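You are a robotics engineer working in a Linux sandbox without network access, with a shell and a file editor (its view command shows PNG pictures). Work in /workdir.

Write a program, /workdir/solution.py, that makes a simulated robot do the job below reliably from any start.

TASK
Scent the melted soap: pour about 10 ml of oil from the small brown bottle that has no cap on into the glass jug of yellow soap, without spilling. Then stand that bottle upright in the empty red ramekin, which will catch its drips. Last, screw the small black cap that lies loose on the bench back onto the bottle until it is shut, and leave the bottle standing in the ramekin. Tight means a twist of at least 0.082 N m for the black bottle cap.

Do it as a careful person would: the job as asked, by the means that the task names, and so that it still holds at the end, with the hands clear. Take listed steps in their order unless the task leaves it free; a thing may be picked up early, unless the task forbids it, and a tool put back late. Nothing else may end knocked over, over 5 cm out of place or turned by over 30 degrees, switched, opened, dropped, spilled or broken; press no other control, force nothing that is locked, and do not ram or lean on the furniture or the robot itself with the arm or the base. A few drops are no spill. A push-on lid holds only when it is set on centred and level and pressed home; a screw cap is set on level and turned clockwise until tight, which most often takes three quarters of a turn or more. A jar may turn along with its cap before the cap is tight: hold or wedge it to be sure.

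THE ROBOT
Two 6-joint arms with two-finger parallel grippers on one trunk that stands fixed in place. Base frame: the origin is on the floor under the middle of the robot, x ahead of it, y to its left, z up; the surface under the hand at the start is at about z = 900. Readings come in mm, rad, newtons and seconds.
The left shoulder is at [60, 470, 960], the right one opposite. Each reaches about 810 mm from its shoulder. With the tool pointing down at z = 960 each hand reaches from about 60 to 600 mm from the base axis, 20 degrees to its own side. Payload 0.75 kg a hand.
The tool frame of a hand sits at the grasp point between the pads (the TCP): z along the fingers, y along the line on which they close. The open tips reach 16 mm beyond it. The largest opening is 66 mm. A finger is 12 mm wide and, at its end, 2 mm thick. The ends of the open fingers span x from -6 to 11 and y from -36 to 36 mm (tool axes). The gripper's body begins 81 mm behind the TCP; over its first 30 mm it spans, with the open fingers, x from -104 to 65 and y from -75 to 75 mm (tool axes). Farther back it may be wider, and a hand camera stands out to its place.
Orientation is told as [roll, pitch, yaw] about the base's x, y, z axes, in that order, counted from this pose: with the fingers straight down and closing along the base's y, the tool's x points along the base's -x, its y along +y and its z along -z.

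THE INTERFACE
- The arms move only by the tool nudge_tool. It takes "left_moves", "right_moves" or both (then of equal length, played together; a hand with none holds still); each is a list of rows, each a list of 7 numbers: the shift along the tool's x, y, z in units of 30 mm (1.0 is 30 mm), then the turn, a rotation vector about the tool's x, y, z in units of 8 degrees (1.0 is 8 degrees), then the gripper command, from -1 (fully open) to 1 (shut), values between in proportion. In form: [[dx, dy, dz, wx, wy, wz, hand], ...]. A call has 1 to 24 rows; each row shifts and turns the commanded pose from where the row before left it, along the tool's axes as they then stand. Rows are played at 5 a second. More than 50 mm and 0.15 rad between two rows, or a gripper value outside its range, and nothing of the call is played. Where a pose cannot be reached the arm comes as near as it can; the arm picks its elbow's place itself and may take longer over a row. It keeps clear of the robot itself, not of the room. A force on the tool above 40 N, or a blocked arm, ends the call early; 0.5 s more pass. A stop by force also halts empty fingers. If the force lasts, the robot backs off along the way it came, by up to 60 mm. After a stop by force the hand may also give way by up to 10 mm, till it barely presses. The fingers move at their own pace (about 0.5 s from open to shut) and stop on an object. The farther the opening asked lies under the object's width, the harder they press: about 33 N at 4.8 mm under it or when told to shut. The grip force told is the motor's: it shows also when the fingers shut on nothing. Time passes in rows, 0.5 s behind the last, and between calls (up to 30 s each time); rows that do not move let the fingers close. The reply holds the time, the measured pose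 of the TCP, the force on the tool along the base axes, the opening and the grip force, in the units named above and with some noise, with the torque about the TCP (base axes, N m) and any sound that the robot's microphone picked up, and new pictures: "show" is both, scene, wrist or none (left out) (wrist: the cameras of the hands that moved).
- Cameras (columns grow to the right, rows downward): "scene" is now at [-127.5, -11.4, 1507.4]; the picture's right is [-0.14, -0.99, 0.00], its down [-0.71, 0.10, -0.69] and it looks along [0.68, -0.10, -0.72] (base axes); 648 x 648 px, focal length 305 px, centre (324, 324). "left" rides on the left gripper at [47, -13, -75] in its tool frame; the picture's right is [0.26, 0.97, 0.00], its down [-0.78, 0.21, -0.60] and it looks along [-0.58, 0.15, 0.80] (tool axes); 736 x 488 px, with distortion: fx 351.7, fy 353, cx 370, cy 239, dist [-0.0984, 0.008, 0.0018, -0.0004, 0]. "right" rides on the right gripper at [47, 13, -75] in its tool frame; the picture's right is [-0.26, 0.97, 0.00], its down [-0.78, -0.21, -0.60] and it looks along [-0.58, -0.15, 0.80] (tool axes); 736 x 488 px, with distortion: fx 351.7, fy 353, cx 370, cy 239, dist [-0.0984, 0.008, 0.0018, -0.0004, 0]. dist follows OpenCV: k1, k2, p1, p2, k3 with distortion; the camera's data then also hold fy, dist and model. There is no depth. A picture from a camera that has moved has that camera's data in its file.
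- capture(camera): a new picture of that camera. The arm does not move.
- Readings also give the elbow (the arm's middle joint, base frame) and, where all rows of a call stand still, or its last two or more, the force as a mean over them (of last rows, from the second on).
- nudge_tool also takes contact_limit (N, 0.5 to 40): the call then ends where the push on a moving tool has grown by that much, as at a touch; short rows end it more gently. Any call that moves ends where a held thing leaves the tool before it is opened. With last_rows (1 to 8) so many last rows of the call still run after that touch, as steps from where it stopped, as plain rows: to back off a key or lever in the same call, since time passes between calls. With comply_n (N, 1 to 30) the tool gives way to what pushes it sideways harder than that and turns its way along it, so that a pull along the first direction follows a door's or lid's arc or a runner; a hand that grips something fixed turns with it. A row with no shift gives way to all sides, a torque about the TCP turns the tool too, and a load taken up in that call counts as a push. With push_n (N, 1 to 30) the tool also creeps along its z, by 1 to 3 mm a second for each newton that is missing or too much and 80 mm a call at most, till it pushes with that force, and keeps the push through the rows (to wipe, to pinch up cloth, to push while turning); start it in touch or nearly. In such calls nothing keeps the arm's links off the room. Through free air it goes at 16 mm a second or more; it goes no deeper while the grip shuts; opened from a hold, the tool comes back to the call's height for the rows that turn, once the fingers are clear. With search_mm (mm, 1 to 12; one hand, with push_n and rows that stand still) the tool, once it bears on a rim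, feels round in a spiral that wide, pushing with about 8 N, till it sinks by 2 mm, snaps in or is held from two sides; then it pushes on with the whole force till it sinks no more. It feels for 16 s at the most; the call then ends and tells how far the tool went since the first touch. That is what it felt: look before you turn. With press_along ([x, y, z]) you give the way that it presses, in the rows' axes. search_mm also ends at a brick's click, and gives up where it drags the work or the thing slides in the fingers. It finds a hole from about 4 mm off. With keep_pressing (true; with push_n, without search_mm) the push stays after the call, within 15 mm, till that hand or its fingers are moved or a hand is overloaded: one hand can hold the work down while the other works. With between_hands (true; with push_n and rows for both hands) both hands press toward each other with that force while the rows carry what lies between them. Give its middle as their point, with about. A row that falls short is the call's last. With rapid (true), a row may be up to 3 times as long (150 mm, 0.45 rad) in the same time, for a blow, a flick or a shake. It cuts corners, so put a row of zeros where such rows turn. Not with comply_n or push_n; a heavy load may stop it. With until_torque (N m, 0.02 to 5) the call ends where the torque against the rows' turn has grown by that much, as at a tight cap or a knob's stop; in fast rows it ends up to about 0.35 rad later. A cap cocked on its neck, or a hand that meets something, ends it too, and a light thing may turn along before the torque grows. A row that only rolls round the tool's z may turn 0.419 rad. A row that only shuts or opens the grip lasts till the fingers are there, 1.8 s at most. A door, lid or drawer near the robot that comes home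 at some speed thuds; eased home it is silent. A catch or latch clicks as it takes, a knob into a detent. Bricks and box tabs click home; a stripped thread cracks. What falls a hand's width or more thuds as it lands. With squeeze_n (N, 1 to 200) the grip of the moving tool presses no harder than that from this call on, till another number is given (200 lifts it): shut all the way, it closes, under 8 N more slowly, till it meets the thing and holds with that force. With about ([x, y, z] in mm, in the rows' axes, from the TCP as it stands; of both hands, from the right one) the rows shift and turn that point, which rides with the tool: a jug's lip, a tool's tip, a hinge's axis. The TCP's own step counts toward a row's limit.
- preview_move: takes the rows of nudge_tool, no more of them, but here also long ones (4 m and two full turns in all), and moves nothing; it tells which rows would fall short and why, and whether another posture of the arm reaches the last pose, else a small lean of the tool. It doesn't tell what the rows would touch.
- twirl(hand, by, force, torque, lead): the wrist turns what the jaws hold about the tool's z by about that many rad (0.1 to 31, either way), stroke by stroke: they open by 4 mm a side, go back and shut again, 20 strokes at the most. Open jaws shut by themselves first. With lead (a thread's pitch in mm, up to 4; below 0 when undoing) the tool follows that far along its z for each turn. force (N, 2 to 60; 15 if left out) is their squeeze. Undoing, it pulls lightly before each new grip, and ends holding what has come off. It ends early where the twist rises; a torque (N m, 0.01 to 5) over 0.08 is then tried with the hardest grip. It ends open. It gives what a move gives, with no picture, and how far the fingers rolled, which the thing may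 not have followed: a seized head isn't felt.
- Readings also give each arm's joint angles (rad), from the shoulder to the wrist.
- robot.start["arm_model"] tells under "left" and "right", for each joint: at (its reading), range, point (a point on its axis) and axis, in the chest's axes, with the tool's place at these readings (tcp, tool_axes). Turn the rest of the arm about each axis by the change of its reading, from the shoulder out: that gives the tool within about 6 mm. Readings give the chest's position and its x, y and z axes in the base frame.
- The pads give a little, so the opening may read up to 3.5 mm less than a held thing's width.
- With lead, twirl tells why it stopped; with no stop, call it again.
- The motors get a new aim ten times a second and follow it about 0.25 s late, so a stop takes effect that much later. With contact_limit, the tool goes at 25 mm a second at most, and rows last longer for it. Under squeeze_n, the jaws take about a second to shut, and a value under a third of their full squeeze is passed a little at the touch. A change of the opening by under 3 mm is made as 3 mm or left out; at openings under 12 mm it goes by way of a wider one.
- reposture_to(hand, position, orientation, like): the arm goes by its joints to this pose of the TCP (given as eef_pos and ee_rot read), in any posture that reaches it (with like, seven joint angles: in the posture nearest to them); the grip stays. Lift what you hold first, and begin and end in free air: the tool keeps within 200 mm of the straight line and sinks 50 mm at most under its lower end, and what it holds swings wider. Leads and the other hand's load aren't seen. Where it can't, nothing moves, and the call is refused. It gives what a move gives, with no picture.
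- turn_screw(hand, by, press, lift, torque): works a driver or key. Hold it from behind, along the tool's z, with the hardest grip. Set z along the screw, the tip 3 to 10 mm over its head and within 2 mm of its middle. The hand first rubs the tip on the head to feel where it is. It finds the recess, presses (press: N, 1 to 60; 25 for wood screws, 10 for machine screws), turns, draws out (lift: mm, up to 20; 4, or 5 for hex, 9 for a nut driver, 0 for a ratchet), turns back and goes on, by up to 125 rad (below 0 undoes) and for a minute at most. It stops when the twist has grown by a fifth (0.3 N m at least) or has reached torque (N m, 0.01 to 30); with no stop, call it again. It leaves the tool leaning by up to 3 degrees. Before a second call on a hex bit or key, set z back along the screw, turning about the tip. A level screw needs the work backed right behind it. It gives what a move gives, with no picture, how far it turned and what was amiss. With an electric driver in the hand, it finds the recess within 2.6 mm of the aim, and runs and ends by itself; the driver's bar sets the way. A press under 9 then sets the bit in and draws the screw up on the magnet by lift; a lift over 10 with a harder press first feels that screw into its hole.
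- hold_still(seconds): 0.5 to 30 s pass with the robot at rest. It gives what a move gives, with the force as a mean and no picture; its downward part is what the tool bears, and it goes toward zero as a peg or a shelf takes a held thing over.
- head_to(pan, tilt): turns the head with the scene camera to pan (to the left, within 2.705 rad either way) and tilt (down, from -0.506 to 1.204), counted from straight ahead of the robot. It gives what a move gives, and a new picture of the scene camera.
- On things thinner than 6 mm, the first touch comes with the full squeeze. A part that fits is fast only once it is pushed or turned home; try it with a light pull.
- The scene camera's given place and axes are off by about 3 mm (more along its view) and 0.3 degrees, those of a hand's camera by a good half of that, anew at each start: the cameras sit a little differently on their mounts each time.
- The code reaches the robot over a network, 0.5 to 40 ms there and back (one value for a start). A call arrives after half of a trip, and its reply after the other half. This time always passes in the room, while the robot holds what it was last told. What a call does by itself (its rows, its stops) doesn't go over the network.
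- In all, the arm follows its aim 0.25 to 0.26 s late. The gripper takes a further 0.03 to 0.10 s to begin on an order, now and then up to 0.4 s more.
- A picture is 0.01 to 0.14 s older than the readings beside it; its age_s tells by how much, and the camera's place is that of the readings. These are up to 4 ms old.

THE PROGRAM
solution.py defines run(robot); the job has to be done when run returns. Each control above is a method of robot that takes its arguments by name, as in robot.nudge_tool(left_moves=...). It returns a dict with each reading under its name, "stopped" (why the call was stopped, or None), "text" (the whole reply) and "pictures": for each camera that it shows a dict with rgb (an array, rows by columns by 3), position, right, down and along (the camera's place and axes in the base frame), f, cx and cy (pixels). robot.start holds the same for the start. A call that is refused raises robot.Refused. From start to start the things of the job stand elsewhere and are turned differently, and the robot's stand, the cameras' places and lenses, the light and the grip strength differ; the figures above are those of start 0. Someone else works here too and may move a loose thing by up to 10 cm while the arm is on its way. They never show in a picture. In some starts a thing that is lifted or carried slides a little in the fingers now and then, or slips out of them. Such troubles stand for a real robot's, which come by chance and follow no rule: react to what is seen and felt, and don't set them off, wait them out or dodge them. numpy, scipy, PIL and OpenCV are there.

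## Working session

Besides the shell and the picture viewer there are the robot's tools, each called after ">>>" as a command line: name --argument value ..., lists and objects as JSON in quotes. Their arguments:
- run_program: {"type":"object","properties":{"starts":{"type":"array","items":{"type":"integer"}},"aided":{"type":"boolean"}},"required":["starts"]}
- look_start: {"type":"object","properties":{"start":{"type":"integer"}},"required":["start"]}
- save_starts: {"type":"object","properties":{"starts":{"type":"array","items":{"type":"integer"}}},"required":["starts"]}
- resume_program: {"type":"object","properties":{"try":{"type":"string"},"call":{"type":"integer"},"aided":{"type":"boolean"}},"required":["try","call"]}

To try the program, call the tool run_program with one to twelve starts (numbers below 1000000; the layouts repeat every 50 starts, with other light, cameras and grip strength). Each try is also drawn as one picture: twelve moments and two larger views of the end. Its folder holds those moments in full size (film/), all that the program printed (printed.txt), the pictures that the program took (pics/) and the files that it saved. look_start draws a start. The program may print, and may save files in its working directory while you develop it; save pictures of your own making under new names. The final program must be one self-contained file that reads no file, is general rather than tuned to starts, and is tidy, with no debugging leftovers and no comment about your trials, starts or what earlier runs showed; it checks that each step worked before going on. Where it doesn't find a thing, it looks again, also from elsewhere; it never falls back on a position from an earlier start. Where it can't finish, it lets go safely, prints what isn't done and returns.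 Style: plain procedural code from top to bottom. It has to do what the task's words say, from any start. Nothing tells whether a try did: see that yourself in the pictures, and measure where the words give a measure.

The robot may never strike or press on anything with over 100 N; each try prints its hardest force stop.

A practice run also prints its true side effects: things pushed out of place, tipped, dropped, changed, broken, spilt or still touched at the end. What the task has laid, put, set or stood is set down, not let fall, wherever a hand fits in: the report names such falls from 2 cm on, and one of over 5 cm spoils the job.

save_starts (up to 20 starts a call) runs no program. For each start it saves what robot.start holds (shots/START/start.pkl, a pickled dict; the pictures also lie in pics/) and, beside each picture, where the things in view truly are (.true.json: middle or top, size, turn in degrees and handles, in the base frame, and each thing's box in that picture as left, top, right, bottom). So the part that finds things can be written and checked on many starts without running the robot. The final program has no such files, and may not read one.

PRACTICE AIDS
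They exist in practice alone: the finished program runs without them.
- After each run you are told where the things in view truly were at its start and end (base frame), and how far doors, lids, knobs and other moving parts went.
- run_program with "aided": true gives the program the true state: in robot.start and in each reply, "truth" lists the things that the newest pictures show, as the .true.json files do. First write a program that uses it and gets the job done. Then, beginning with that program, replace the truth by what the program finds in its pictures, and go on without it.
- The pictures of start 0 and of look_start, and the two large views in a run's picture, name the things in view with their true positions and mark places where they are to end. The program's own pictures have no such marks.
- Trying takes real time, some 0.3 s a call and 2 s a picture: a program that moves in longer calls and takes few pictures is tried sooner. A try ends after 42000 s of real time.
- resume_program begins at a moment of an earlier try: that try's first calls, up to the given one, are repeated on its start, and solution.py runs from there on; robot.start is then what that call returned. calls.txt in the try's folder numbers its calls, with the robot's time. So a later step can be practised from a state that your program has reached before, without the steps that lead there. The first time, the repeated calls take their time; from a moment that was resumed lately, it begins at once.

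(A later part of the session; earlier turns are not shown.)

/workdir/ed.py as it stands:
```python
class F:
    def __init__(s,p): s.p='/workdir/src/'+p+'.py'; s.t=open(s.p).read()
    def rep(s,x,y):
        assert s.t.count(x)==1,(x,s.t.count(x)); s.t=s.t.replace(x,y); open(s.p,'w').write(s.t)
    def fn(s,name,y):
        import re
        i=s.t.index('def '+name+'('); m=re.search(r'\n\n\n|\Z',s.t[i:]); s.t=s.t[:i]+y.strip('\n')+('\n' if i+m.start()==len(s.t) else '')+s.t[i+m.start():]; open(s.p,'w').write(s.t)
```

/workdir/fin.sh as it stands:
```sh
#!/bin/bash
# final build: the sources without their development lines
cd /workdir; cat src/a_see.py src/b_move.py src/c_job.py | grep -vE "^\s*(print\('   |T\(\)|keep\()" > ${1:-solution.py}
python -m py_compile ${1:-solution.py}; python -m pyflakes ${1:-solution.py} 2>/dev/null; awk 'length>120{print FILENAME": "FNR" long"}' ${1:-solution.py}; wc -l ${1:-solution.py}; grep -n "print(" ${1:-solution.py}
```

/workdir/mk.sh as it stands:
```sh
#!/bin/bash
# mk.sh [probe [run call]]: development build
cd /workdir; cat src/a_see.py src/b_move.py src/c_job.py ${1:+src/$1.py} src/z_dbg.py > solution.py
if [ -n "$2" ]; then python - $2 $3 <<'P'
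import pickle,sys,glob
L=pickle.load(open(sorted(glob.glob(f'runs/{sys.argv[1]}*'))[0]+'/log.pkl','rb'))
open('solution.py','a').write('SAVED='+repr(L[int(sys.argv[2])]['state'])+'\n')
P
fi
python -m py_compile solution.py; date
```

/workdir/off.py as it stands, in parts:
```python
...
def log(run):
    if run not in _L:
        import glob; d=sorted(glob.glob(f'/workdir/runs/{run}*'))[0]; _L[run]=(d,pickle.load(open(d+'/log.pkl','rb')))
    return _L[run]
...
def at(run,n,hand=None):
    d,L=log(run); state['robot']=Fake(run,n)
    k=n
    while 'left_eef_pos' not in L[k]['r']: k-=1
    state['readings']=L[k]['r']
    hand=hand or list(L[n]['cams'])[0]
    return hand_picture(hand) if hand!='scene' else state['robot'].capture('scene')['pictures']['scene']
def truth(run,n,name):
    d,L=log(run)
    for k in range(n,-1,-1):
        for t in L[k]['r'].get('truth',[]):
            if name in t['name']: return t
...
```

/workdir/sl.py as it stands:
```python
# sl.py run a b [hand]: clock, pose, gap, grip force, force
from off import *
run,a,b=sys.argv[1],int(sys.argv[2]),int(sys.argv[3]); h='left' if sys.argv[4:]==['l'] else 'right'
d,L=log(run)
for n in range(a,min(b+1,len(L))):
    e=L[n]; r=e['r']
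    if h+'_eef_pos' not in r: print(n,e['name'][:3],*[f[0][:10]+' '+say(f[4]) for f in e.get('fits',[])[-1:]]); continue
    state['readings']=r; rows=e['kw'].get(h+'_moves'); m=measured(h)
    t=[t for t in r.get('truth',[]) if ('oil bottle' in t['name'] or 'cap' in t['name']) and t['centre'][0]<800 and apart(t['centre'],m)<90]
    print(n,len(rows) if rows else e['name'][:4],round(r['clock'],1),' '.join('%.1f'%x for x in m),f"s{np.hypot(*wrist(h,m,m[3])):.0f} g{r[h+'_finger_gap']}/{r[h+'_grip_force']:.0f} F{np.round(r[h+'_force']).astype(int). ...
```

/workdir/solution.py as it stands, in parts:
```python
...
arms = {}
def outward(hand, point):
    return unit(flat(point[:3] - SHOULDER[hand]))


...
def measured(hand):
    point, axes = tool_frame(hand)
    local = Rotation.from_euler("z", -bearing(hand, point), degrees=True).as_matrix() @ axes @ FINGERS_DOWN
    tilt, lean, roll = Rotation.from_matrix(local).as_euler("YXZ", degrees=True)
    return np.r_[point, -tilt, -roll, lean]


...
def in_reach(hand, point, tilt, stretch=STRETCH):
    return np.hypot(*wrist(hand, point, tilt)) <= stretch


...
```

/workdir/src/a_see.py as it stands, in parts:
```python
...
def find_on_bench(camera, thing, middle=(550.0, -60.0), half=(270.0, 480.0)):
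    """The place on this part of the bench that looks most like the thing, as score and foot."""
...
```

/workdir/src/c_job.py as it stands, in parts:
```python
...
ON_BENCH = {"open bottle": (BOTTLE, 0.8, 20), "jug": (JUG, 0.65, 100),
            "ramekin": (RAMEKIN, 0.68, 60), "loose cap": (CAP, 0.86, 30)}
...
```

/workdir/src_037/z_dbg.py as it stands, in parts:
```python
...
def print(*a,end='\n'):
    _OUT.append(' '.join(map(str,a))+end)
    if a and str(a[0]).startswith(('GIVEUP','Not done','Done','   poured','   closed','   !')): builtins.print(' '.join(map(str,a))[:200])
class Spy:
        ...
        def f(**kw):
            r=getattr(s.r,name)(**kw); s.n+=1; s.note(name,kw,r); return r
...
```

```bash
cd /workdir && python - <<'E'
from ed import F
a=F('a_see')
a.rep("np.zeros((-len(row) % 512, 2), np.float32)","np.zeros((512 - len(row) % 512, 2), np.float32)")
a.rep("seen = np.maximum(np.isfinite(step).sum(1), 0.6 * len(normals))","seen = np.maximum(np.isfinite(step).sum(1), max(0.6 * len(normals), 20))")
a.rep("fits.sum() / max(seen.sum(), 0.5 * len(points))","fits.sum() / max(seen.sum(), 0.5 * len(points), 1)")
E
cat > t11.py <<'E'
from off import *
import time
for run,n in (('042_start39',8),('042_start22',7)):
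    cam=at(run,n)
    print(run,cam['position'])
    for name,(thing,least,_) in ON_BENCH.items():
        t=time.time(); s,f=find_on_bench(cam,thing); print(name,round(s,2),least,f.round(),round(time.time()-t,1))
    for nm in ('oil bottle','jug','ramekin','bottle cap'):
        t=truth(run,n,nm); print('  ',nm,t and t['centre'])
E
python t11.py; ./mk.sh p10
```

```text
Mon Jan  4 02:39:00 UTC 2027Traceback (most recent call last):
  File "/workdir/t11.py", line 4, in <module>
    cam=at(run,n)
  File "/workdir/off.py", line 21, in at
    hand=hand or list(L[n]['cams'])[0]
                 ~~~~~~~~~~~~~~~~~~^^^
IndexError: list index out of range
```

```bash
cd /workdir && python - <<'E'
from off import *
for run in ('042_start39','042_start22'):
    d,L=log(run); print(run,[(k,l['name'],list(l['cams'])) for k,l in enumerate(L)])
E
```

```text
042_start39 [(0, 'start', ['scene', 'right', 'left']), (1, 'nudge_tool', []), (2, 'head_to', ['scene']), (3, 'head_to', ['scene']), (4, 'head_to', ['scene']), (5, 'head_to', ['scene']), (6, 'nudge_tool', []), (7, 'capture', ['right']), (8, 'nudge_tool', [])]
042_start22 [(0, 'start', ['scene', 'right', 'left']), (1, 'head_to', ['scene']), (2, 'head_to', ['scene']), (3, 'head_to', ['scene']), (4, 'head_to', ['scene']), (5, 'nudge_tool', []), (6, 'capture', ['right']), (7, 'nudge_tool', [])]
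```

>>> run_program --starts '[39,22,7]' --aided true

```text
start 39: the program ran to its end; ended at 33 s after 17 calls; force stops 0; side effects: none; picture: runs/043_start39/film.png
truly, at the start (base frame, mm): lemongrass oil bottle middle [548.0, -255.0, 939.0], turned 4.0 degrees; glass measuring jug middle [704.0, -139.0, 954.0], turned 111.0 degrees; ramekin middle [455.0, 92.0, 923.0], turned -35.0 degrees; microwave time dial middle [640.0, 548.0, 1046.0], turned to 0.0 degrees (shut 0.0, open 330.0); microwave start button middle [650.0, 527.0, 946.0], slid to -0.0 (shut 0.0, open 2.0); microwave stop button middle [647.0, 571.0, 946.0], slid to -0.0 (shut 0.0, open 2.0)
truly, at the end (base frame, mm): lemongrass oil bottle middle [548.0, -255.0, 939.0], turned 4.0 degrees; glass measuring jug middle [704.0, -139.0, 954.0], turned 111.0 degrees; ramekin middle [455.0, 92.0, 923.0], turned -35.0 degrees; microwave time dial middle [640.0, 548.0, 1046.0], turned to 0.0 degrees (shut 0.0, open 330.0); microwave start button middle [650.0, 527.0, 946.0], slid to -0.0 (shut 0.0, open 2.0); microwave stop button middle [647.0, 571.0, 946.0], slid to -0.0 (shut 0.0, open 2.0); kitchen scale tare button middle [575.0, 250.0, 919.0], slid to -0.0 (shut 0.0, open 2.0); black bottle cap middle [593.0, -260.0, 908.0], turned -85.0 degrees; soap mould middle [659.0, -400.0, 914.0], turned -85.0 degrees; soap mould middle [669.0, -525.0, 914.0], turned -85.0 degrees
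truly, parts that move: microwave time dial turns from 0 (shut) to 330 (open) degrees: 0 at the start, 0 to 0 on the way, 0 at the end; microwave start button slides from 0 (shut) to 2 (open) mm: -0 at the start, -0 to -0 on the way, -0 at the end; microwave stop button slides from 0 (shut) to 2 (open) mm: -0 at the start, -0 to -0 on the way, -0 at the end; spray button slides from 0 (shut) to 6 (open) mm: -0 at the start, -0 to -0 on the way, -0 at the end; on key of the thermometer slides from 0 (shut) to 2 (open) mm: -0 at the start, -0 to -0 on the way, -0 at the end; microwave door turns from 0 (shut) to 100 (open) degrees: 0 at the start, 0 to 0 on the way, 0 at the end; kitchen scale tare button slides from 0 (shut) to 2 (open) mm: -0 at the start, -0 to -0 on the way, -0 at the end
5 [('tle', 0.86, [560, -255]), ('cap', 0.95, [607, -260])]
6 [('tle', 0.76, [561, -248])]
7 []
8 [('kin', 0.74, [467, 72])]

start 22: the program ran to its end; ended at 30 s after 16 calls; force stops 0; side effects: none; picture: runs/043_start22/film.png
truly, at the start (base frame, mm): lemongrass oil bottle middle [484.0, -61.0, 939.0], turned 77.0 degrees; glass measuring jug middle [663.0, -94.0, 954.0], turned 103.0 degrees; ramekin middle [538.0, 135.0, 923.0], turned 16.0 degrees; soap mould middle [571.0, -470.0, 914.0], turned -94.0 degrees; soap mould middle [580.0, -345.0, 914.0], turned -94.0 degrees; microwave time dial middle [703.0, 595.0, 1046.0], turned to 0.0 degrees (shut 0.0, open 330.0); black bottle cap middle [535.0, -197.0, 908.0], turned -94.0 degrees; soap mould middle [671.0, -477.0, 914.0], turned -94.0 degrees
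truly, at the end (base frame, mm): lemongrass oil bottle middle [484.0, -61.0, 939.0], turned 77.0 degrees; glass measuring jug middle [663.0, -94.0, 954.0], turned 103.0 degrees; ramekin middle [538.0, 135.0, 923.0], turned 16.0 degrees; soap mould middle [571.0, -470.0, 914.0], turned -94.0 degrees; soap mould middle [580.0, -345.0, 914.0], turned -94.0 degrees; kitchen scale tare button middle [594.0, 310.0, 919.0], slid to -0.0 (shut 0.0, open 2.0); microwave time dial middle [703.0, 595.0, 1046.0], turned to 0.0 degrees (shut 0.0, open 330.0); black bottle cap middle [535.0, -197.0, 908.0], turned -94.0 degrees; soap mould middle [671.0, -477.0, 914.0], turned -94.0 degrees
truly, parts that move: microwave time dial turns from 0 (shut) to 330 (open) degrees: 0 at the start, 0 to 0 on the way, 0 at the end; on key of the thermometer slides from 0 (shut) to 2 (open) mm: -0 at the start, -0 to -0 on the way, -0 at the end; spray button slides from 0 (shut) to 6 (open) mm: -0 at the start, -0 to -0 on the way, -0 at the end; kitchen scale tare button slides from 0 (shut) to 2 (open) mm: -0 at the start, -0 to -0 on the way, -0 at the end; microwave start button slides from 0 (shut) to 2 (open) mm: -0 at the start, -0 to -0 on the way, -0 at the end; microwave stop button slides from 0 (shut) to 2 (open) mm: -0 at the start, -0 to -0 on the way, -0 at the end
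5 [('cap', 0.72, [540, -163])]
6 [('cap', 0.72, [526, -177])]
7 [('kin', 0.96, [531, 116])]
8 [('jug', 0.5, [654, -97]), ('kin', 0.84, [529, 124])]

start 7: the program ran to its end; ended at 33 s after 17 calls; force stops 0; side effects: none; picture: runs/043_start7/film.png
truly, at the start (base frame, mm): lemongrass oil bottle middle [492.0, -139.0, 939.0], turned -140.0 degrees; glass measuring jug middle [651.0, -163.0, 954.0], turned 105.0 degrees; ramekin middle [396.0, 133.0, 923.0], turned -142.0 degrees; microwave time dial middle [664.0, 527.0, 1046.0], turned to 0.0 degrees (shut 0.0, open 330.0); black bottle cap middle [527.0, -271.0, 908.0], turned -92.0 degrees; microwave start button middle [672.0, 505.0, 946.0], slid to -0.0 (shut 0.0, open 2.0); microwave stop button middle [674.0, 549.0, 946.0], slid to -0.0 (shut 0.0, open 2.0)
truly, at the end (base frame, mm): lemongrass oil bottle middle [492.0, -139.0, 939.0], turned -140.0 degrees; glass measuring jug middle [651.0, -163.0, 954.0], turned 105.0 degrees; ramekin middle [396.0, 133.0, 923.0], turned -142.0 degrees; soap mould middle [578.0, -417.0, 914.0], turned -92.0 degrees; soap mould middle [574.0, -542.0, 914.0], turned -92.0 degrees; microwave time dial middle [664.0, 527.0, 1046.0], turned to 0.0 degrees (shut 0.0, open 330.0); black bottle cap middle [527.0, -271.0, 908.0], turned -92.0 degrees; kitchen scale tare button middle [566.0, 238.0, 919.0], slid to -0.0 (shut 0.0, open 2.0); microwave start button middle [672.0, 505.0, 946.0], slid to -0.0 (shut 0.0, open 2.0); microwave stop button middle [674.0, 549.0, 946.0], slid to -0.0 (shut 0.0, open 2.0); soap mould middle [678.0, -421.0, 914.0], turned -92.0 degrees; soap mould middle [674.0, -545.0, 914.0], turned -92.0 degrees
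truly, parts that move: microwave time dial turns from 0 (shut) to 330 (open) degrees: 0 at the start, 0 to 0 on the way, 0 at the end; microwave start button slides from 0 (shut) to 2 (open) mm: -0 at the start, -0 to -0 on the way, -0 at the end; microwave stop button slides from 0 (shut) to 2 (open) mm: -0 at the start, -0 to -0 on the way, -0 at the end; spray button slides from 0 (shut) to 6 (open) mm: -0 at the start, -0 to -0 on the way, -0 at the end; microwave door turns from 0 (shut) to 100 (open) degrees: 0 at the start, 0 to 0 on the way, 0 at the end; kitchen scale tare button slides from 0 (shut) to 2 (open) mm: -0 at the start, -0 to -0 on the way, -0 at the end
5 [('cap', 0.88, [537, -262])]
6 [('tle', 0.72, [499, -123])]
7 []
8 []
```

```bash
cd /workdir && ./mk.sh
```

```text
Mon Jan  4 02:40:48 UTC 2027
```

>>> run_program --starts '[39,46,40,45,10,75,83,96]' --aided true

```text
start 39: the program ran to its end; ended at 352 s after 318 calls; force stops 0; side effects: none; picture: runs/044_start39/film.png
truly, at the start (base frame, mm): lemongrass oil bottle middle [548.0, -255.0, 939.0], turned 4.0 degrees; glass measuring jug middle [704.0, -139.0, 954.0], turned 111.0 degrees; ramekin middle [455.0, 92.0, 923.0], turned -35.0 degrees; microwave time dial middle [640.0, 548.0, 1046.0], turned to 0.0 degrees (shut 0.0, open 330.0); microwave start button middle [650.0, 527.0, 946.0], slid to -0.0 (shut 0.0, open 2.0); microwave stop button middle [647.0, 571.0, 946.0], slid to -0.0 (shut 0.0, open 2.0)
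truly, at the end (base frame, mm): lemongrass oil bottle middle [449.0, 99.0, 947.0], turned 36.0 degrees; glass measuring jug middle [704.0, -139.0, 954.0], turned 111.0 degrees; ramekin middle [452.0, 86.0, 923.0], turned -40.0 degrees; microwave time dial middle [640.0, 548.0, 1046.0], turned to 0.0 degrees (shut 0.0, open 330.0); microwave start button middle [650.0, 527.0, 946.0], slid to -0.0 (shut 0.0, open 2.0); microwave stop button middle [647.0, 571.0, 946.0], slid to -0.0 (shut 0.0, open 2.0); black bottle cap middle [449.0, 99.0, 982.0], turned 76.0 degrees; soap mould middle [659.0, -400.0, 914.0], turned -85.0 degrees; soap mould middle [669.0, -525.0, 914.0], turned -85.0 degrees
truly, parts that move: microwave time dial turns from 0 (shut) to 330 (open) degrees: 0 at the start, 0 to 0 on the way, 0 at the end; microwave start button slides from 0 (shut) to 2 (open) mm: -0 at the start, -0 to -0 on the way, -0 at the end; microwave stop button slides from 0 (shut) to 2 (open) mm: -0 at the start, -0 to -0 on the way, -0 at the end; spray button slides from 0 (shut) to 6 (open) mm: -0 at the start, -0 to -0 on the way, -0 at the end; kitchen scale tare button slides from 0 (shut) to 2 (open) mm: -0 at the start, -0 to -0 on the way, -0 at the end
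   poured 83.20000000000005 7 91.5 74.0 oil bottle@87 [ 692.  -86. 1066.] y-17 t90 z1042
   closed -1.0 true [  0.    2.  -12.3] t3/3 dyaw40
Done: the soap is scented and the shut bottle stands in the ramekin.

start 46: the program ran to its end; ended at 346 s after 323 calls; force stops 0; side effects: none; picture: runs/044_start46/film.png
truly, at the start (base frame, mm): lemongrass oil bottle middle [456.0, -67.0, 939.0], turned 46.0 degrees; glass measuring jug middle [652.0, -69.0, 954.0], turned 102.0 degrees; ramekin middle [412.0, 55.0, 923.0], turned 64.0 degrees; soap mould middle [554.0, -444.0, 914.0], turned -95.0 degrees; soap mould middle [565.0, -319.0, 914.0], turned -95.0 degrees; kitchen scale tare button middle [589.0, 336.0, 919.0], slid to -0.0 (shut 0.0, open 2.0); soap mould middle [654.0, -452.0, 914.0], turned -95.0 degrees; microwave time dial middle [701.0, 619.0, 1046.0], turned to 0.0 degrees (shut 0.0, open 330.0); black bottle cap middle [522.0, -170.0, 908.0], turned -95.0 degrees
truly, at the end (base frame, mm): lemongrass oil bottle middle [414.0, 66.0, 947.0], turned 58.0 degrees; glass measuring jug middle [652.0, -69.0, 954.0], turned 102.0 degrees; ramekin middle [408.0, 55.0, 923.0], turned 63.0 degrees; soap mould middle [554.0, -444.0, 914.0], turned -95.0 degrees; soap mould middle [565.0, -319.0, 914.0], turned -95.0 degrees; soap mould middle [654.0, -452.0, 914.0], turned -95.0 degrees; microwave time dial middle [701.0, 619.0, 1046.0], turned to 0.0 degrees (shut 0.0, open 330.0); black bottle cap middle [414.0, 66.0, 982.0], turned 52.0 degrees
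truly, parts that move: kitchen scale tare button slides from 0 (shut) to 2 (open) mm: -0 at the start, -0 to -0 on the way, -0 at the end; microwave time dial turns from 0 (shut) to 330 (open) degrees: 0 at the start, 0 to 0 on the way, 0 at the end; spray button slides from 0 (shut) to 6 (open) mm: -0 at the start, -0 to -0 on the way, -0 at the end
   poured 86.00000000000006 6 94.2 71.0 oil bottle@93 [ 638.   -6. 1067.] y-11 t91 z1043
   closed 0.0 true [ -2.    2.  -13.3] t4/4 dyaw-6
Done: the soap is scented and the shut bottle stands in the ramekin.

start 40: the program ran to its end; ended at 411 s after 359 calls; force stops 0; side effects: none; picture: runs/044_start40/film.png
truly, at the start (base frame, mm): lemongrass oil bottle middle [373.0, 53.0, 939.0], turned 48.0 degrees; glass measuring jug middle [644.0, -60.0, 954.0], turned 108.0 degrees; ramekin middle [433.0, 168.0, 923.0], turned 117.0 degrees; microwave time dial middle [614.0, 630.0, 1046.0], turned to 0.0 degrees (shut 0.0, open 330.0); soap mould middle [591.0, -443.0, 914.0], turned -88.0 degrees; soap mould middle [587.0, -318.0, 914.0], turned -88.0 degrees; kitchen scale middle [619.0, 394.0, 909.0], turned -88.0 degrees; microwave start button middle [624.0, 608.0, 946.0], slid to -0.0 (shut 0.0, open 2.0); microwave stop button middle [622.0, 652.0, 946.0], slid to -0.0 (shut 0.0, open 2.0); black bottle cap middle [527.0, -175.0, 908.0], turned -88.0 degrees
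truly, at the end (base frame, mm): lemongrass oil bottle middle [511.0, 234.0, 947.0], turned 108.0 degrees; glass measuring jug middle [644.0, -60.0, 954.0], turned 108.0 degrees; ramekin middle [514.0, 217.0, 923.0], turned 127.0 degrees; black bottle cap middle [511.0, 234.0, 982.0], turned 107.0 degrees; microwave time dial middle [614.0, 630.0, 1046.0], turned to 0.0 degrees (shut 0.0, open 330.0); soap mould middle [591.0, -443.0, 914.0], turned -88.0 degrees; soap mould middle [587.0, -318.0, 914.0], turned -88.0 degrees; kitchen scale middle [619.0, 394.0, 909.0], turned -88.0 degrees
truly, parts that move: microwave time dial turns from 0 (shut) to 330 (open) degrees: 0 at the start, 0 to 0 on the way, 0 at the end; microwave start button slides from 0 (shut) to 2 (open) mm: -0 at the start, -0 to -0 on the way, -0 at the end; microwave stop button slides from 0 (shut) to 2 (open) mm: -0 at the start, -0 to -0 on the way, -0 at the end; kitchen scale tare button slides from 0 (shut) to 2 (open) mm: -0 at the start, -0 to -0 on the way, -0 at the end; spray button slides from 0 (shut) to 6 (open) mm: -0 at the start, -0 to -0 on the way, -0 at the end
   !miss pour the bottle slipped in the fingers
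   poured 83.20000000000005 7 91.2 70.0 oil bottle@112 [ 629.  -16. 1064.] y-9 t90 z1041
   !miss slide_ramekin the ramekin was lost from sight
   closed 0.0 true [  0.    3.  -13.3] t5/5 dyaw-1
Done: the soap is scented and the shut bottle stands in the ramekin.

start 45: the program ran to its end; ended at 364 s after 334 calls; force stops 0; side effects: none; picture: runs/044_start45/film.png
truly, at the start (base frame, mm): lemongrass oil bottle middle [383.0, -14.0, 939.0], turned 169.0 degrees; glass measuring jug middle [625.0, -53.0, 954.0], turned 107.0 degrees; ramekin middle [423.0, 244.0, 923.0], turned -21.0 degrees; soap mould middle [565.0, -435.0, 914.0], turned -89.0 degrees; microwave time dial middle [607.0, 637.0, 1046.0], turned to 0.0 degrees (shut 0.0, open 330.0); soap mould middle [563.0, -310.0, 914.0], turned -89.0 degrees; kitchen scale middle [608.0, 401.0, 909.0], turned -89.0 degrees; microwave start button middle [616.0, 615.0, 946.0], slid to -0.0 (shut 0.0, open 2.0); microwave stop button middle [616.0, 659.0, 946.0], slid to -0.0 (shut 0.0, open 2.0); black bottle cap middle [506.0, -166.0, 908.0], turned -89.0 degrees; soap mould middle [665.0, -433.0, 914.0], turned -89.0 degrees
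truly, at the end (base frame, mm): lemongrass oil bottle middle [416.0, 252.0, 947.0], turned -179.0 degrees; glass measuring jug middle [625.0, -53.0, 954.0], turned 107.0 degrees; ramekin middle [418.0, 245.0, 923.0], turned -6.0 degrees; black bottle cap middle [416.0, 252.0, 982.0], turned 101.0 degrees; soap mould middle [565.0, -435.0, 914.0], turned -89.0 degrees; microwave time dial middle [607.0, 637.0, 1046.0], turned to 0.0 degrees (shut 0.0, open 330.0); soap mould middle [563.0, -310.0, 914.0], turned -89.0 degrees; kitchen scale middle [608.0, 401.0, 909.0], turned -89.0 degrees; microwave start button middle [616.0, 615.0, 946.0], slid to -0.0 (shut 0.0, open 2.0); microwave stop button middle [616.0, 659.0, 946.0], slid to -0.0 (shut 0.0, open 2.0); soap mould middle [665.0, -433.0, 914.0], turned -89.0 degrees
truly, parts that move: microwave time dial turns from 0 (shut) to 330 (open) degrees: 0 at the start, 0 to 0 on the way, 0 at the end; microwave start button slides from 0 (shut) to 2 (open) mm: -0 at the start, -0 to -0 on the way, -0 at the end; microwave stop button slides from 0 (shut) to 2 (open) mm: -0 at the start, -0 to -0 on the way, -0 at the end; kitchen scale tare button slides from 0 (shut) to 2 (open) mm: -0 at the start, -0 to -0 on the way, -0 at the end; spray button slides from 0 (shut) to 6 (open) mm: -0 at the start, -0 to -0 on the way, -0 at the end
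   poured 84.60000000000005 7 92.8 69.0 oil bottle@90 [ 619.   10. 1067.] y-11 t90 z1047
   closed -1.0 true [ -1.    0.  -12.3] t2/2 dyaw-80
Done: the soap is scented and the shut bottle stands in the ramekin.

start 10: the program ran to its end; ended at 348 s after 309 calls; force stops 0; side effects: none; picture: runs/044_start10/film.png
truly, at the start (base frame, mm): lemongrass oil bottle middle [405.0, -33.0, 939.0], turned -107.0 degrees; glass measuring jug middle [635.0, -48.0, 954.0], turned 109.0 degrees; ramekin middle [357.0, 90.0, 923.0], turned 34.0 degrees; microwave time dial middle [592.0, 641.0, 1046.0], turned to 0.0 degrees (shut 0.0, open 330.0); soap mould middle [589.0, -432.0, 914.0], turned -87.0 degrees; kitchen scale middle [602.0, 405.0, 909.0], turned -87.0 degrees; microwave start button middle [603.0, 620.0, 946.0], slid to -0.0 (shut 0.0, open 2.0); soap mould middle [582.0, -307.0, 914.0], turned -87.0 degrees; microwave stop button middle [600.0, 664.0, 946.0], slid to -0.0 (shut 0.0, open 2.0); black bottle cap middle [520.0, -165.0, 908.0], turned -87.0 degrees
truly, at the end (base frame, mm): lemongrass oil bottle middle [354.0, 111.0, 947.0], turned -62.0 degrees; glass measuring jug middle [635.0, -48.0, 954.0], turned 109.0 degrees; ramekin middle [357.0, 97.0, 923.0], turned 55.0 degrees; microwave time dial middle [592.0, 641.0, 1046.0], turned to 0.0 degrees (shut 0.0, open 330.0); soap mould middle [589.0, -432.0, 914.0], turned -87.0 degrees; kitchen scale middle [602.0, 405.0, 909.0], turned -87.0 degrees; microwave start button middle [603.0, 620.0, 946.0], slid to -0.0 (shut 0.0, open 2.0); soap mould middle [582.0, -307.0, 914.0], turned -87.0 degrees; black bottle cap middle [354.0, 111.0, 982.0], turned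 89.0 degrees; microwave stop button middle [600.0, 664.0, 946.0], slid to -0.0 (shut 0.0, open 2.0)
truly, parts that move: microwave time dial turns from 0 (shut) to 330 (open) degrees: 0 at the start, 0 to 0 on the way, 0 at the end; microwave start button slides from 0 (shut) to 2 (open) mm: -0 at the start, -0 to -0 on the way, -0 at the end; microwave stop button slides from 0 (shut) to 2 (open) mm: -0 at the start, -0 to -0 on the way, -0 at the end; kitchen scale tare button slides from 0 (shut) to 2 (open) mm: -0 at the start, -0 to -0 on the way, -0 at the end; spray button slides from 0 (shut) to 6 (open) mm: -0 at the start, -0 to -0 on the way, -0 at the end
   poured 80.40000000000003 7 88.3 68.0 oil bottle@79 [ 614.   -2. 1068.] y177 t89 z1051
   closed -1.0 true [  0.   -1.  -12.3] t1/1 dyaw150
Done: the soap is scented and the shut bottle stands in the ramekin.

start 75: the program ran to its end; ended at 378 s after 332 calls; force stops 0; side effects: none; picture: runs/044_start75/film.png
truly, at the start (base frame, mm): lemongrass oil bottle middle [457.0, -192.0, 939.0], turned -100.0 degrees; glass measuring jug middle [677.0, -133.0, 954.0], turned 106.0 degrees; ramekin middle [463.0, 121.0, 923.0], turned 82.0 degrees; black bottle cap middle [554.0, -242.0, 908.0], turned -91.0 degrees; microwave time dial middle [681.0, 557.0, 1046.0], turned to 0.0 degrees (shut 0.0, open 330.0); microwave start button middle [689.0, 535.0, 946.0], slid to -0.0 (shut 0.0, open 2.0)
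truly, at the end (base frame, mm): lemongrass oil bottle middle [459.0, 56.0, 947.0], turned -83.0 degrees; glass measuring jug middle [677.0, -133.0, 954.0], turned 106.0 degrees; ramekin middle [458.0, 48.0, 923.0], turned 73.0 degrees; soap mould middle [605.0, -513.0, 914.0], turned -91.0 degrees; soap mould middle [607.0, -388.0, 914.0], turned -91.0 degrees; microwave time dial middle [681.0, 557.0, 1046.0], turned to 0.0 degrees (shut 0.0, open 330.0); microwave start button middle [689.0, 535.0, 946.0], slid to -0.0 (shut 0.0, open 2.0)
truly, parts that move: microwave time dial turns from 0 (shut) to 330 (open) degrees: 0 at the start, 0 to 0 on the way, 0 at the end; microwave start button slides from 0 (shut) to 2 (open) mm: -0 at the start, -0 to -0 on the way, -0 at the end; spray button slides from 0 (shut) to 6 (open) mm: -0 at the start, -0 to -0 on the way, -0 at the end; kitchen scale tare button slides from 0 (shut) to 2 (open) mm: -0 at the start, -0 to -0 on the way, -0 at the end
   poured 81.80000000000004 7 90.7 63.0 oil bottle@85 [ 664.  -77. 1062.] y163 t91 z1044
   !miss slide_ramekin the ramekin was lost from sight
   closed -1.0 true [ -1.    1.  -13.3] t3/3 dyaw157
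Done: the soap is scented and the shut bottle stands in the ramekin.

start 83: the program ran to its end; ended at 353 s after 305 calls; force stops 0; side effects: none; picture: runs/044_start83/film.png
truly, at the start (base frame, mm): lemongrass oil bottle middle [566.0, -132.0, 939.0], turned -51.0 degrees; glass measuring jug middle [720.0, -180.0, 954.0], turned 113.0 degrees; ramekin middle [487.0, 7.0, 923.0], turned -48.0 degrees; microwave time dial middle [636.0, 505.0, 1046.0], turned to 0.0 degrees (shut 0.0, open 330.0); microwave start button middle [648.0, 484.0, 946.0], slid to -0.0 (shut 0.0, open 2.0); microwave stop button middle [643.0, 528.0, 946.0], slid to -0.0 (shut 0.0, open 2.0); microwave door middle [636.0, 736.0, 1041.0], turned to 0.0 degrees (shut 0.0, open 100.0)
truly, at the end (base frame, mm): lemongrass oil bottle middle [486.0, 11.0, 947.0], turned -41.0 degrees; glass measuring jug middle [720.0, -180.0, 954.0], turned 113.0 degrees; ramekin middle [483.0, 2.0, 923.0], turned -53.0 degrees; microwave time dial middle [636.0, 505.0, 1046.0], turned to 0.0 degrees (shut 0.0, open 330.0); microwave start button middle [648.0, 484.0, 946.0], slid to -0.0 (shut 0.0, open 2.0); microwave stop button middle [643.0, 528.0, 946.0], slid to -0.0 (shut 0.0, open 2.0); microwave door middle [636.0, 736.0, 1041.0], turned to 0.0 degrees (shut 0.0, open 100.0); soap mould middle [684.0, -442.0, 914.0], turned -84.0 degrees
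truly, parts that move: microwave time dial turns from 0 (shut) to 330 (open) degrees: 0 at the start, 0 to 0 on the way, 0 at the end; microwave start button slides from 0 (shut) to 2 (open) mm: -0 at the start, -0 to -0 on the way, -0 at the end; microwave stop button slides from 0 (shut) to 2 (open) mm: -0 at the start, -0 to -0 on the way, -0 at the end; microwave door turns from 0 (shut) to 100 (open) degrees: 0 at the start, 0 to 0 on the way, 0 at the end; kitchen scale tare button slides from 0 (shut) to 2 (open) mm: -0 at the start, -0 to -0 on the way, -0 at the end; spray button slides from 0 (shut) to 6 (open) mm: -0 at the start, -0 to -0 on the way, -0 at the end
   poured 80.40000000000003 7 88.9 71.0 oil bottle@79 [ 707. -124. 1065.] y167 t89 z1044
   closed -1.0 true [  0.    2.  -12.3] t3/3 dyaw158
Done: the soap is scented and the shut bottle stands in the ramekin.

start 96: the program ran to its end; ended at 86 s after 57 calls; force stops 0; side effects: lemongrass oil tipped; spilled 11 ml or g; something was spilt; picture: runs/044_start96/film.png
truly, at the start (base frame, mm): lemongrass oil bottle middle [456.0, -67.0, 939.0], turned 46.0 degrees; glass measuring jug middle [652.0, -69.0, 954.0], turned 102.0 degrees; ramekin middle [412.0, 55.0, 923.0], turned 64.0 degrees; soap mould middle [554.0, -444.0, 914.0], turned -95.0 degrees; soap mould middle [565.0, -319.0, 914.0], turned -95.0 degrees; kitchen scale tare button middle [589.0, 336.0, 919.0], slid to -0.0 (shut 0.0, open 2.0); soap mould middle [654.0, -452.0, 914.0], turned -95.0 degrees; microwave time dial middle [701.0, 619.0, 1046.0], turned to 0.0 degrees (shut 0.0, open 330.0); black bottle cap middle [522.0, -170.0, 908.0], turned -95.0 degrees
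truly, at the end (base frame, mm): lemongrass oil bottle middle [461.0, -129.0, 916.0], turned 70.0 degrees; glass measuring jug middle [652.0, -69.0, 954.0], turned 102.0 degrees; ramekin middle [412.0, 55.0, 923.0], turned 64.0 degrees; soap mould middle [554.0, -444.0, 914.0], turned -95.0 degrees; soap mould middle [565.0, -319.0, 914.0], turned -95.0 degrees; kitchen scale tare button middle [589.0, 336.0, 919.0], slid to -0.0 (shut 0.0, open 2.0); soap mould middle [654.0, -452.0, 914.0], turned -95.0 degrees; black bottle cap middle [522.0, -170.0, 908.0], turned -95.0 degrees; microwave time dial middle [701.0, 619.0, 1046.0], turned to 0.0 degrees (shut 0.0, open 330.0)
truly, parts that move: kitchen scale tare button slides from 0 (shut) to 2 (open) mm: -0 at the start, -0 to -0 on the way, -0 at the end; microwave time dial turns from 0 (shut) to 330 (open) degrees: 0 at the start, 0 to 0 on the way, 0 at the end
   !17 ['stopped in row 5 (right hand): the held thing left the tool; the commanded pose is now the measured one']
   !miss pour stopped in row 5 (right hand): the held thing left the tool; the commanded pose is now the measured one
   !miss take_bottle the bottle is not where it was seen
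   !miss take_bottle the bottle is not where it was seen
   !miss take_bottle the bottle is not where it was seen
   !miss take_bottle the bottle is not where it was seen
Not done: pouring the oil; standing the bottle in the ramekin; screwing the cap on; leaving the ramekin in its place with the bottle upright. Reason: the bottle is not where it was seen
```

```bash
cd /workdir && cat o.sh; ./o.sh 044_start96 | head -50; python sl.py 044_start96 12 22
```

```text
#!/bin/bash
# o.sh run_start [grep]
grep -v stir /workdir/runs/$1/out.txt | grep -E "${2:-.}" | cut -c1-190 | sed 's/oil bottle/bot/; s/bottle cap/cap/; s/  */ /g'
 scene#0 CAP 1.00 [ 520.1 -167.7]
 scene#0 RAMEKIN 0.92 [411.9 56.9]
 scene#0 JUG 0.85 [645.4 -48.2]
 scene#0 BOTTLE 1.00 [453.3 -65. ]
 fit#4 BOTTLE sc=0.99 sh=0.94 foot=[454.9 -57.1 911.2] d=[ 1.6 7.9 11.2] ax=[-0.8 0.8]
 scene#5 BOTTLE 1.00 [453.2 -65. ]
 fit#7 BOTTLE sc=0.96 sh=0.87 foot=[454.1 -57.8 908.7] d=[-0.8 -0.7 -2.4] ax=[-1.4 0.1]
 fit#9 BOTTLE sc=0.99 sh=0.85 foot=[453. -58.8 907.6] d=[-1.1 -0.9 -1.1] ax=[-1.4 -0.3]
 fit#12 BOTTLE sc=0.97 sh=0.91 foot=[452.9 -59.1 907. ] d=[-0.1 -0.3 -0.6] ax=[-1.8 -0.8]
 fit#15 BOTTLE sc=0.66 sh=0.98 foot=[451. -57.9 914.6] d=[-1.6 1. 0. ] ax=[-2. -0.3]
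 !17 ['stopped in row 5 (right hand): the held thing left the tool; the commanded pose is now the measured one']
 !miss pour stopped in row 5 (right hand): the held thing left the tool; the commanded pose is now the measured one
 scene#22 JUG 0.84 [646. -47.4]
 scene#22 BOTTLE 0.86 [ 437.4 -120.4]
 fit#26 BOTTLE sc=0.38 sh=0.30 foot=[ 426.5 -123. 921.3] d=[-10.5 -8.5 14.4] ax=[-0.7 -0.2]
 !miss take_bottle the bottle is not where it was seen
 scene#31 BOTTLE 0.86 [ 437.5 -120.5]
 fit#35 BOTTLE sc=0.38 sh=0.27 foot=[ 423.5 -125.3 924.6] d=[-13.7 -10.7 17.6] ax=[-1.6 0.1]
 !miss take_bottle the bottle is not where it was seen
 scene#40 BOTTLE 0.86 [ 437.3 -120.5]
 fit#44 BOTTLE sc=0.39 sh=0.34 foot=[ 426.6 -122.6 921.1] d=[-10.3 -8. 14.1] ax=[-1. 0.1]
 !miss take_bottle the bottle is not where it was seen
 scene#49 BOTTLE 0.87 [ 437.2 -120.5]
 fit#53 BOTTLE sc=0.40 sh=0.32 foot=[ 426.9 -122.2 921. ] d=[-9.9 -7.6 14. ] ax=[-1.2 -0.1]
 !miss take_bottle the bottle is not where it was seen
Not done: pouring the oil; standing the bottle in the ramekin; screwing the cap on; leaving the ramekin in its place with the bottle upright. Reason: the bottle is not where it was seen
12 cap BOTTLE sc=0.97 sh=0.91 foot=[452.9 -59.1 907. ] ax=[-1.8 -0.8]
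13 3 15.0 450.1 -60.7 951.2 47.9 -1.4 -0.2 s435 g30.4/33 F[-9,-11,2] tw-0.00 tle:454,-66,900t0
14 4 16.3 449.7 -60.3 958.8 47.6 -1.5 -0.4 s438 g30.4/33 F[0,2,-11] tw0.06 tle:454,-66,907t1
15 cap BOTTLE sc=0.66 sh=0.98 foot=[451.  -57.9 914.6] ax=[-2.  -0.3]
16 6 18.1 434.2 -73.1 988.6 47.9 -1.7 -0.0 s429 g30.4/33 F[13,14,-3] tw-0.04 tle:441,-76,917t0
17 5 20.1 402.6 -112.2 1070.4 47.4 -1.3 -0.5 s426 g0.0/26 F[2,2,3] tw0.02 tle:461,-129,892t91
18 hold 21.1 402.6 -112.2 1070.4 47.4 -1.3 -0.5 s426 g0.0/26 F[2,3,2] tw0.07 tle:461,-129,892t91
19 2 22.0 402.3 -111.6 1071.0 47.6 -1.3 -0.3 s426 g0.0/25 F[4,5,1] tw0.04 tle:461,-129,892t91
20 3 23.3 402.6 -112.0 1070.9 47.5 -1.5 -0.5 s426 g18.0/0 F[2,2,-3] tw-0.05 tle:461,-129,892t91
21 16 27.0 300.7 -471.3 1148.0 15.2 -0.5 1.1 s425 g18.0/0 F[-8,2,-11] tw0.01
22 cap
```

View /workdir/runs/044_start96/film.png

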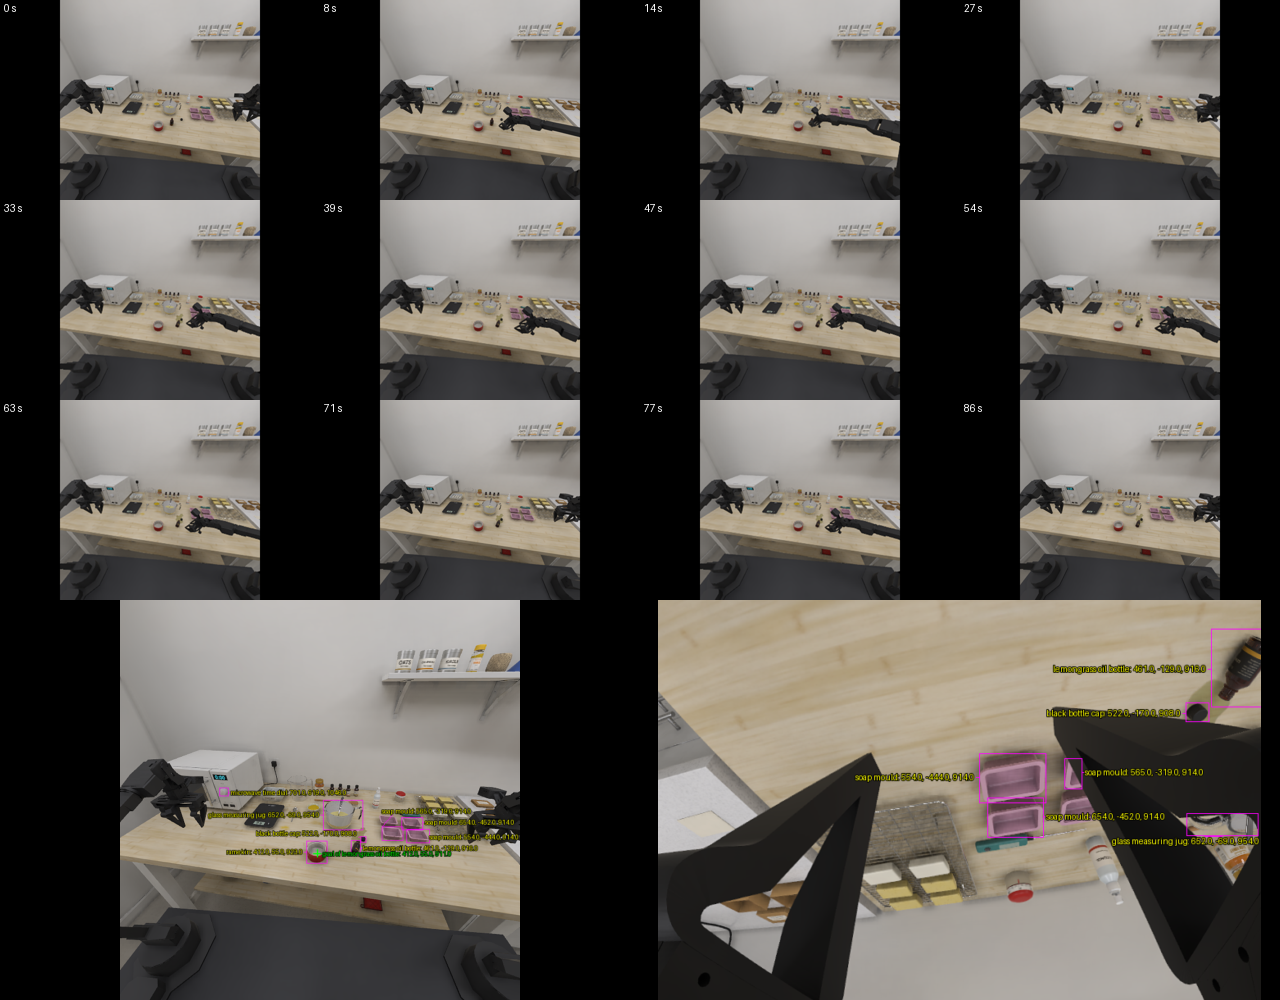

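```bash
cd /workdir && cp -r src src_044 && python - <<'E'
from ed import F
b=F('b_move')
b.rep('''    """Up and a little back, to above everything on the bench."""
    pose = measured(hand)
    if pose[2] < 1050:
        back = outward(hand, pose) * (pose[3] > 15)
''','''    """Up to above everything on the bench. A slanting hand draws back on the way if it is empty or far out."""
    pose = measured(hand)
    if pose[2] < 1050:
        straight = pose[3] < 15 or (arms[hand]["holds"] and in_reach(hand, np.r_[pose[:2], 1070], min(pose[3], 55)))
        back = outward(hand, pose) * (not straight)
''')
E
./fin.sh; grep -nE "T\(\)|keep\(|tr\(|rel\(|truth|open\(|imwrite" solution.py
```

```text
1243 solution.py
1219:        print("The hands are not clear:", trouble)
1240:        print("Done: the soap is scented and the shut bottle stands in the ramekin.")
1243:        print("Not done: " + "; ".join(to_do) + ". Reason: " + str(trouble))
753:                raise GiveUp(str(miss))
1243:        print("Not done: " + "; ".join(to_do) + ". Reason: " + str(trouble))
```

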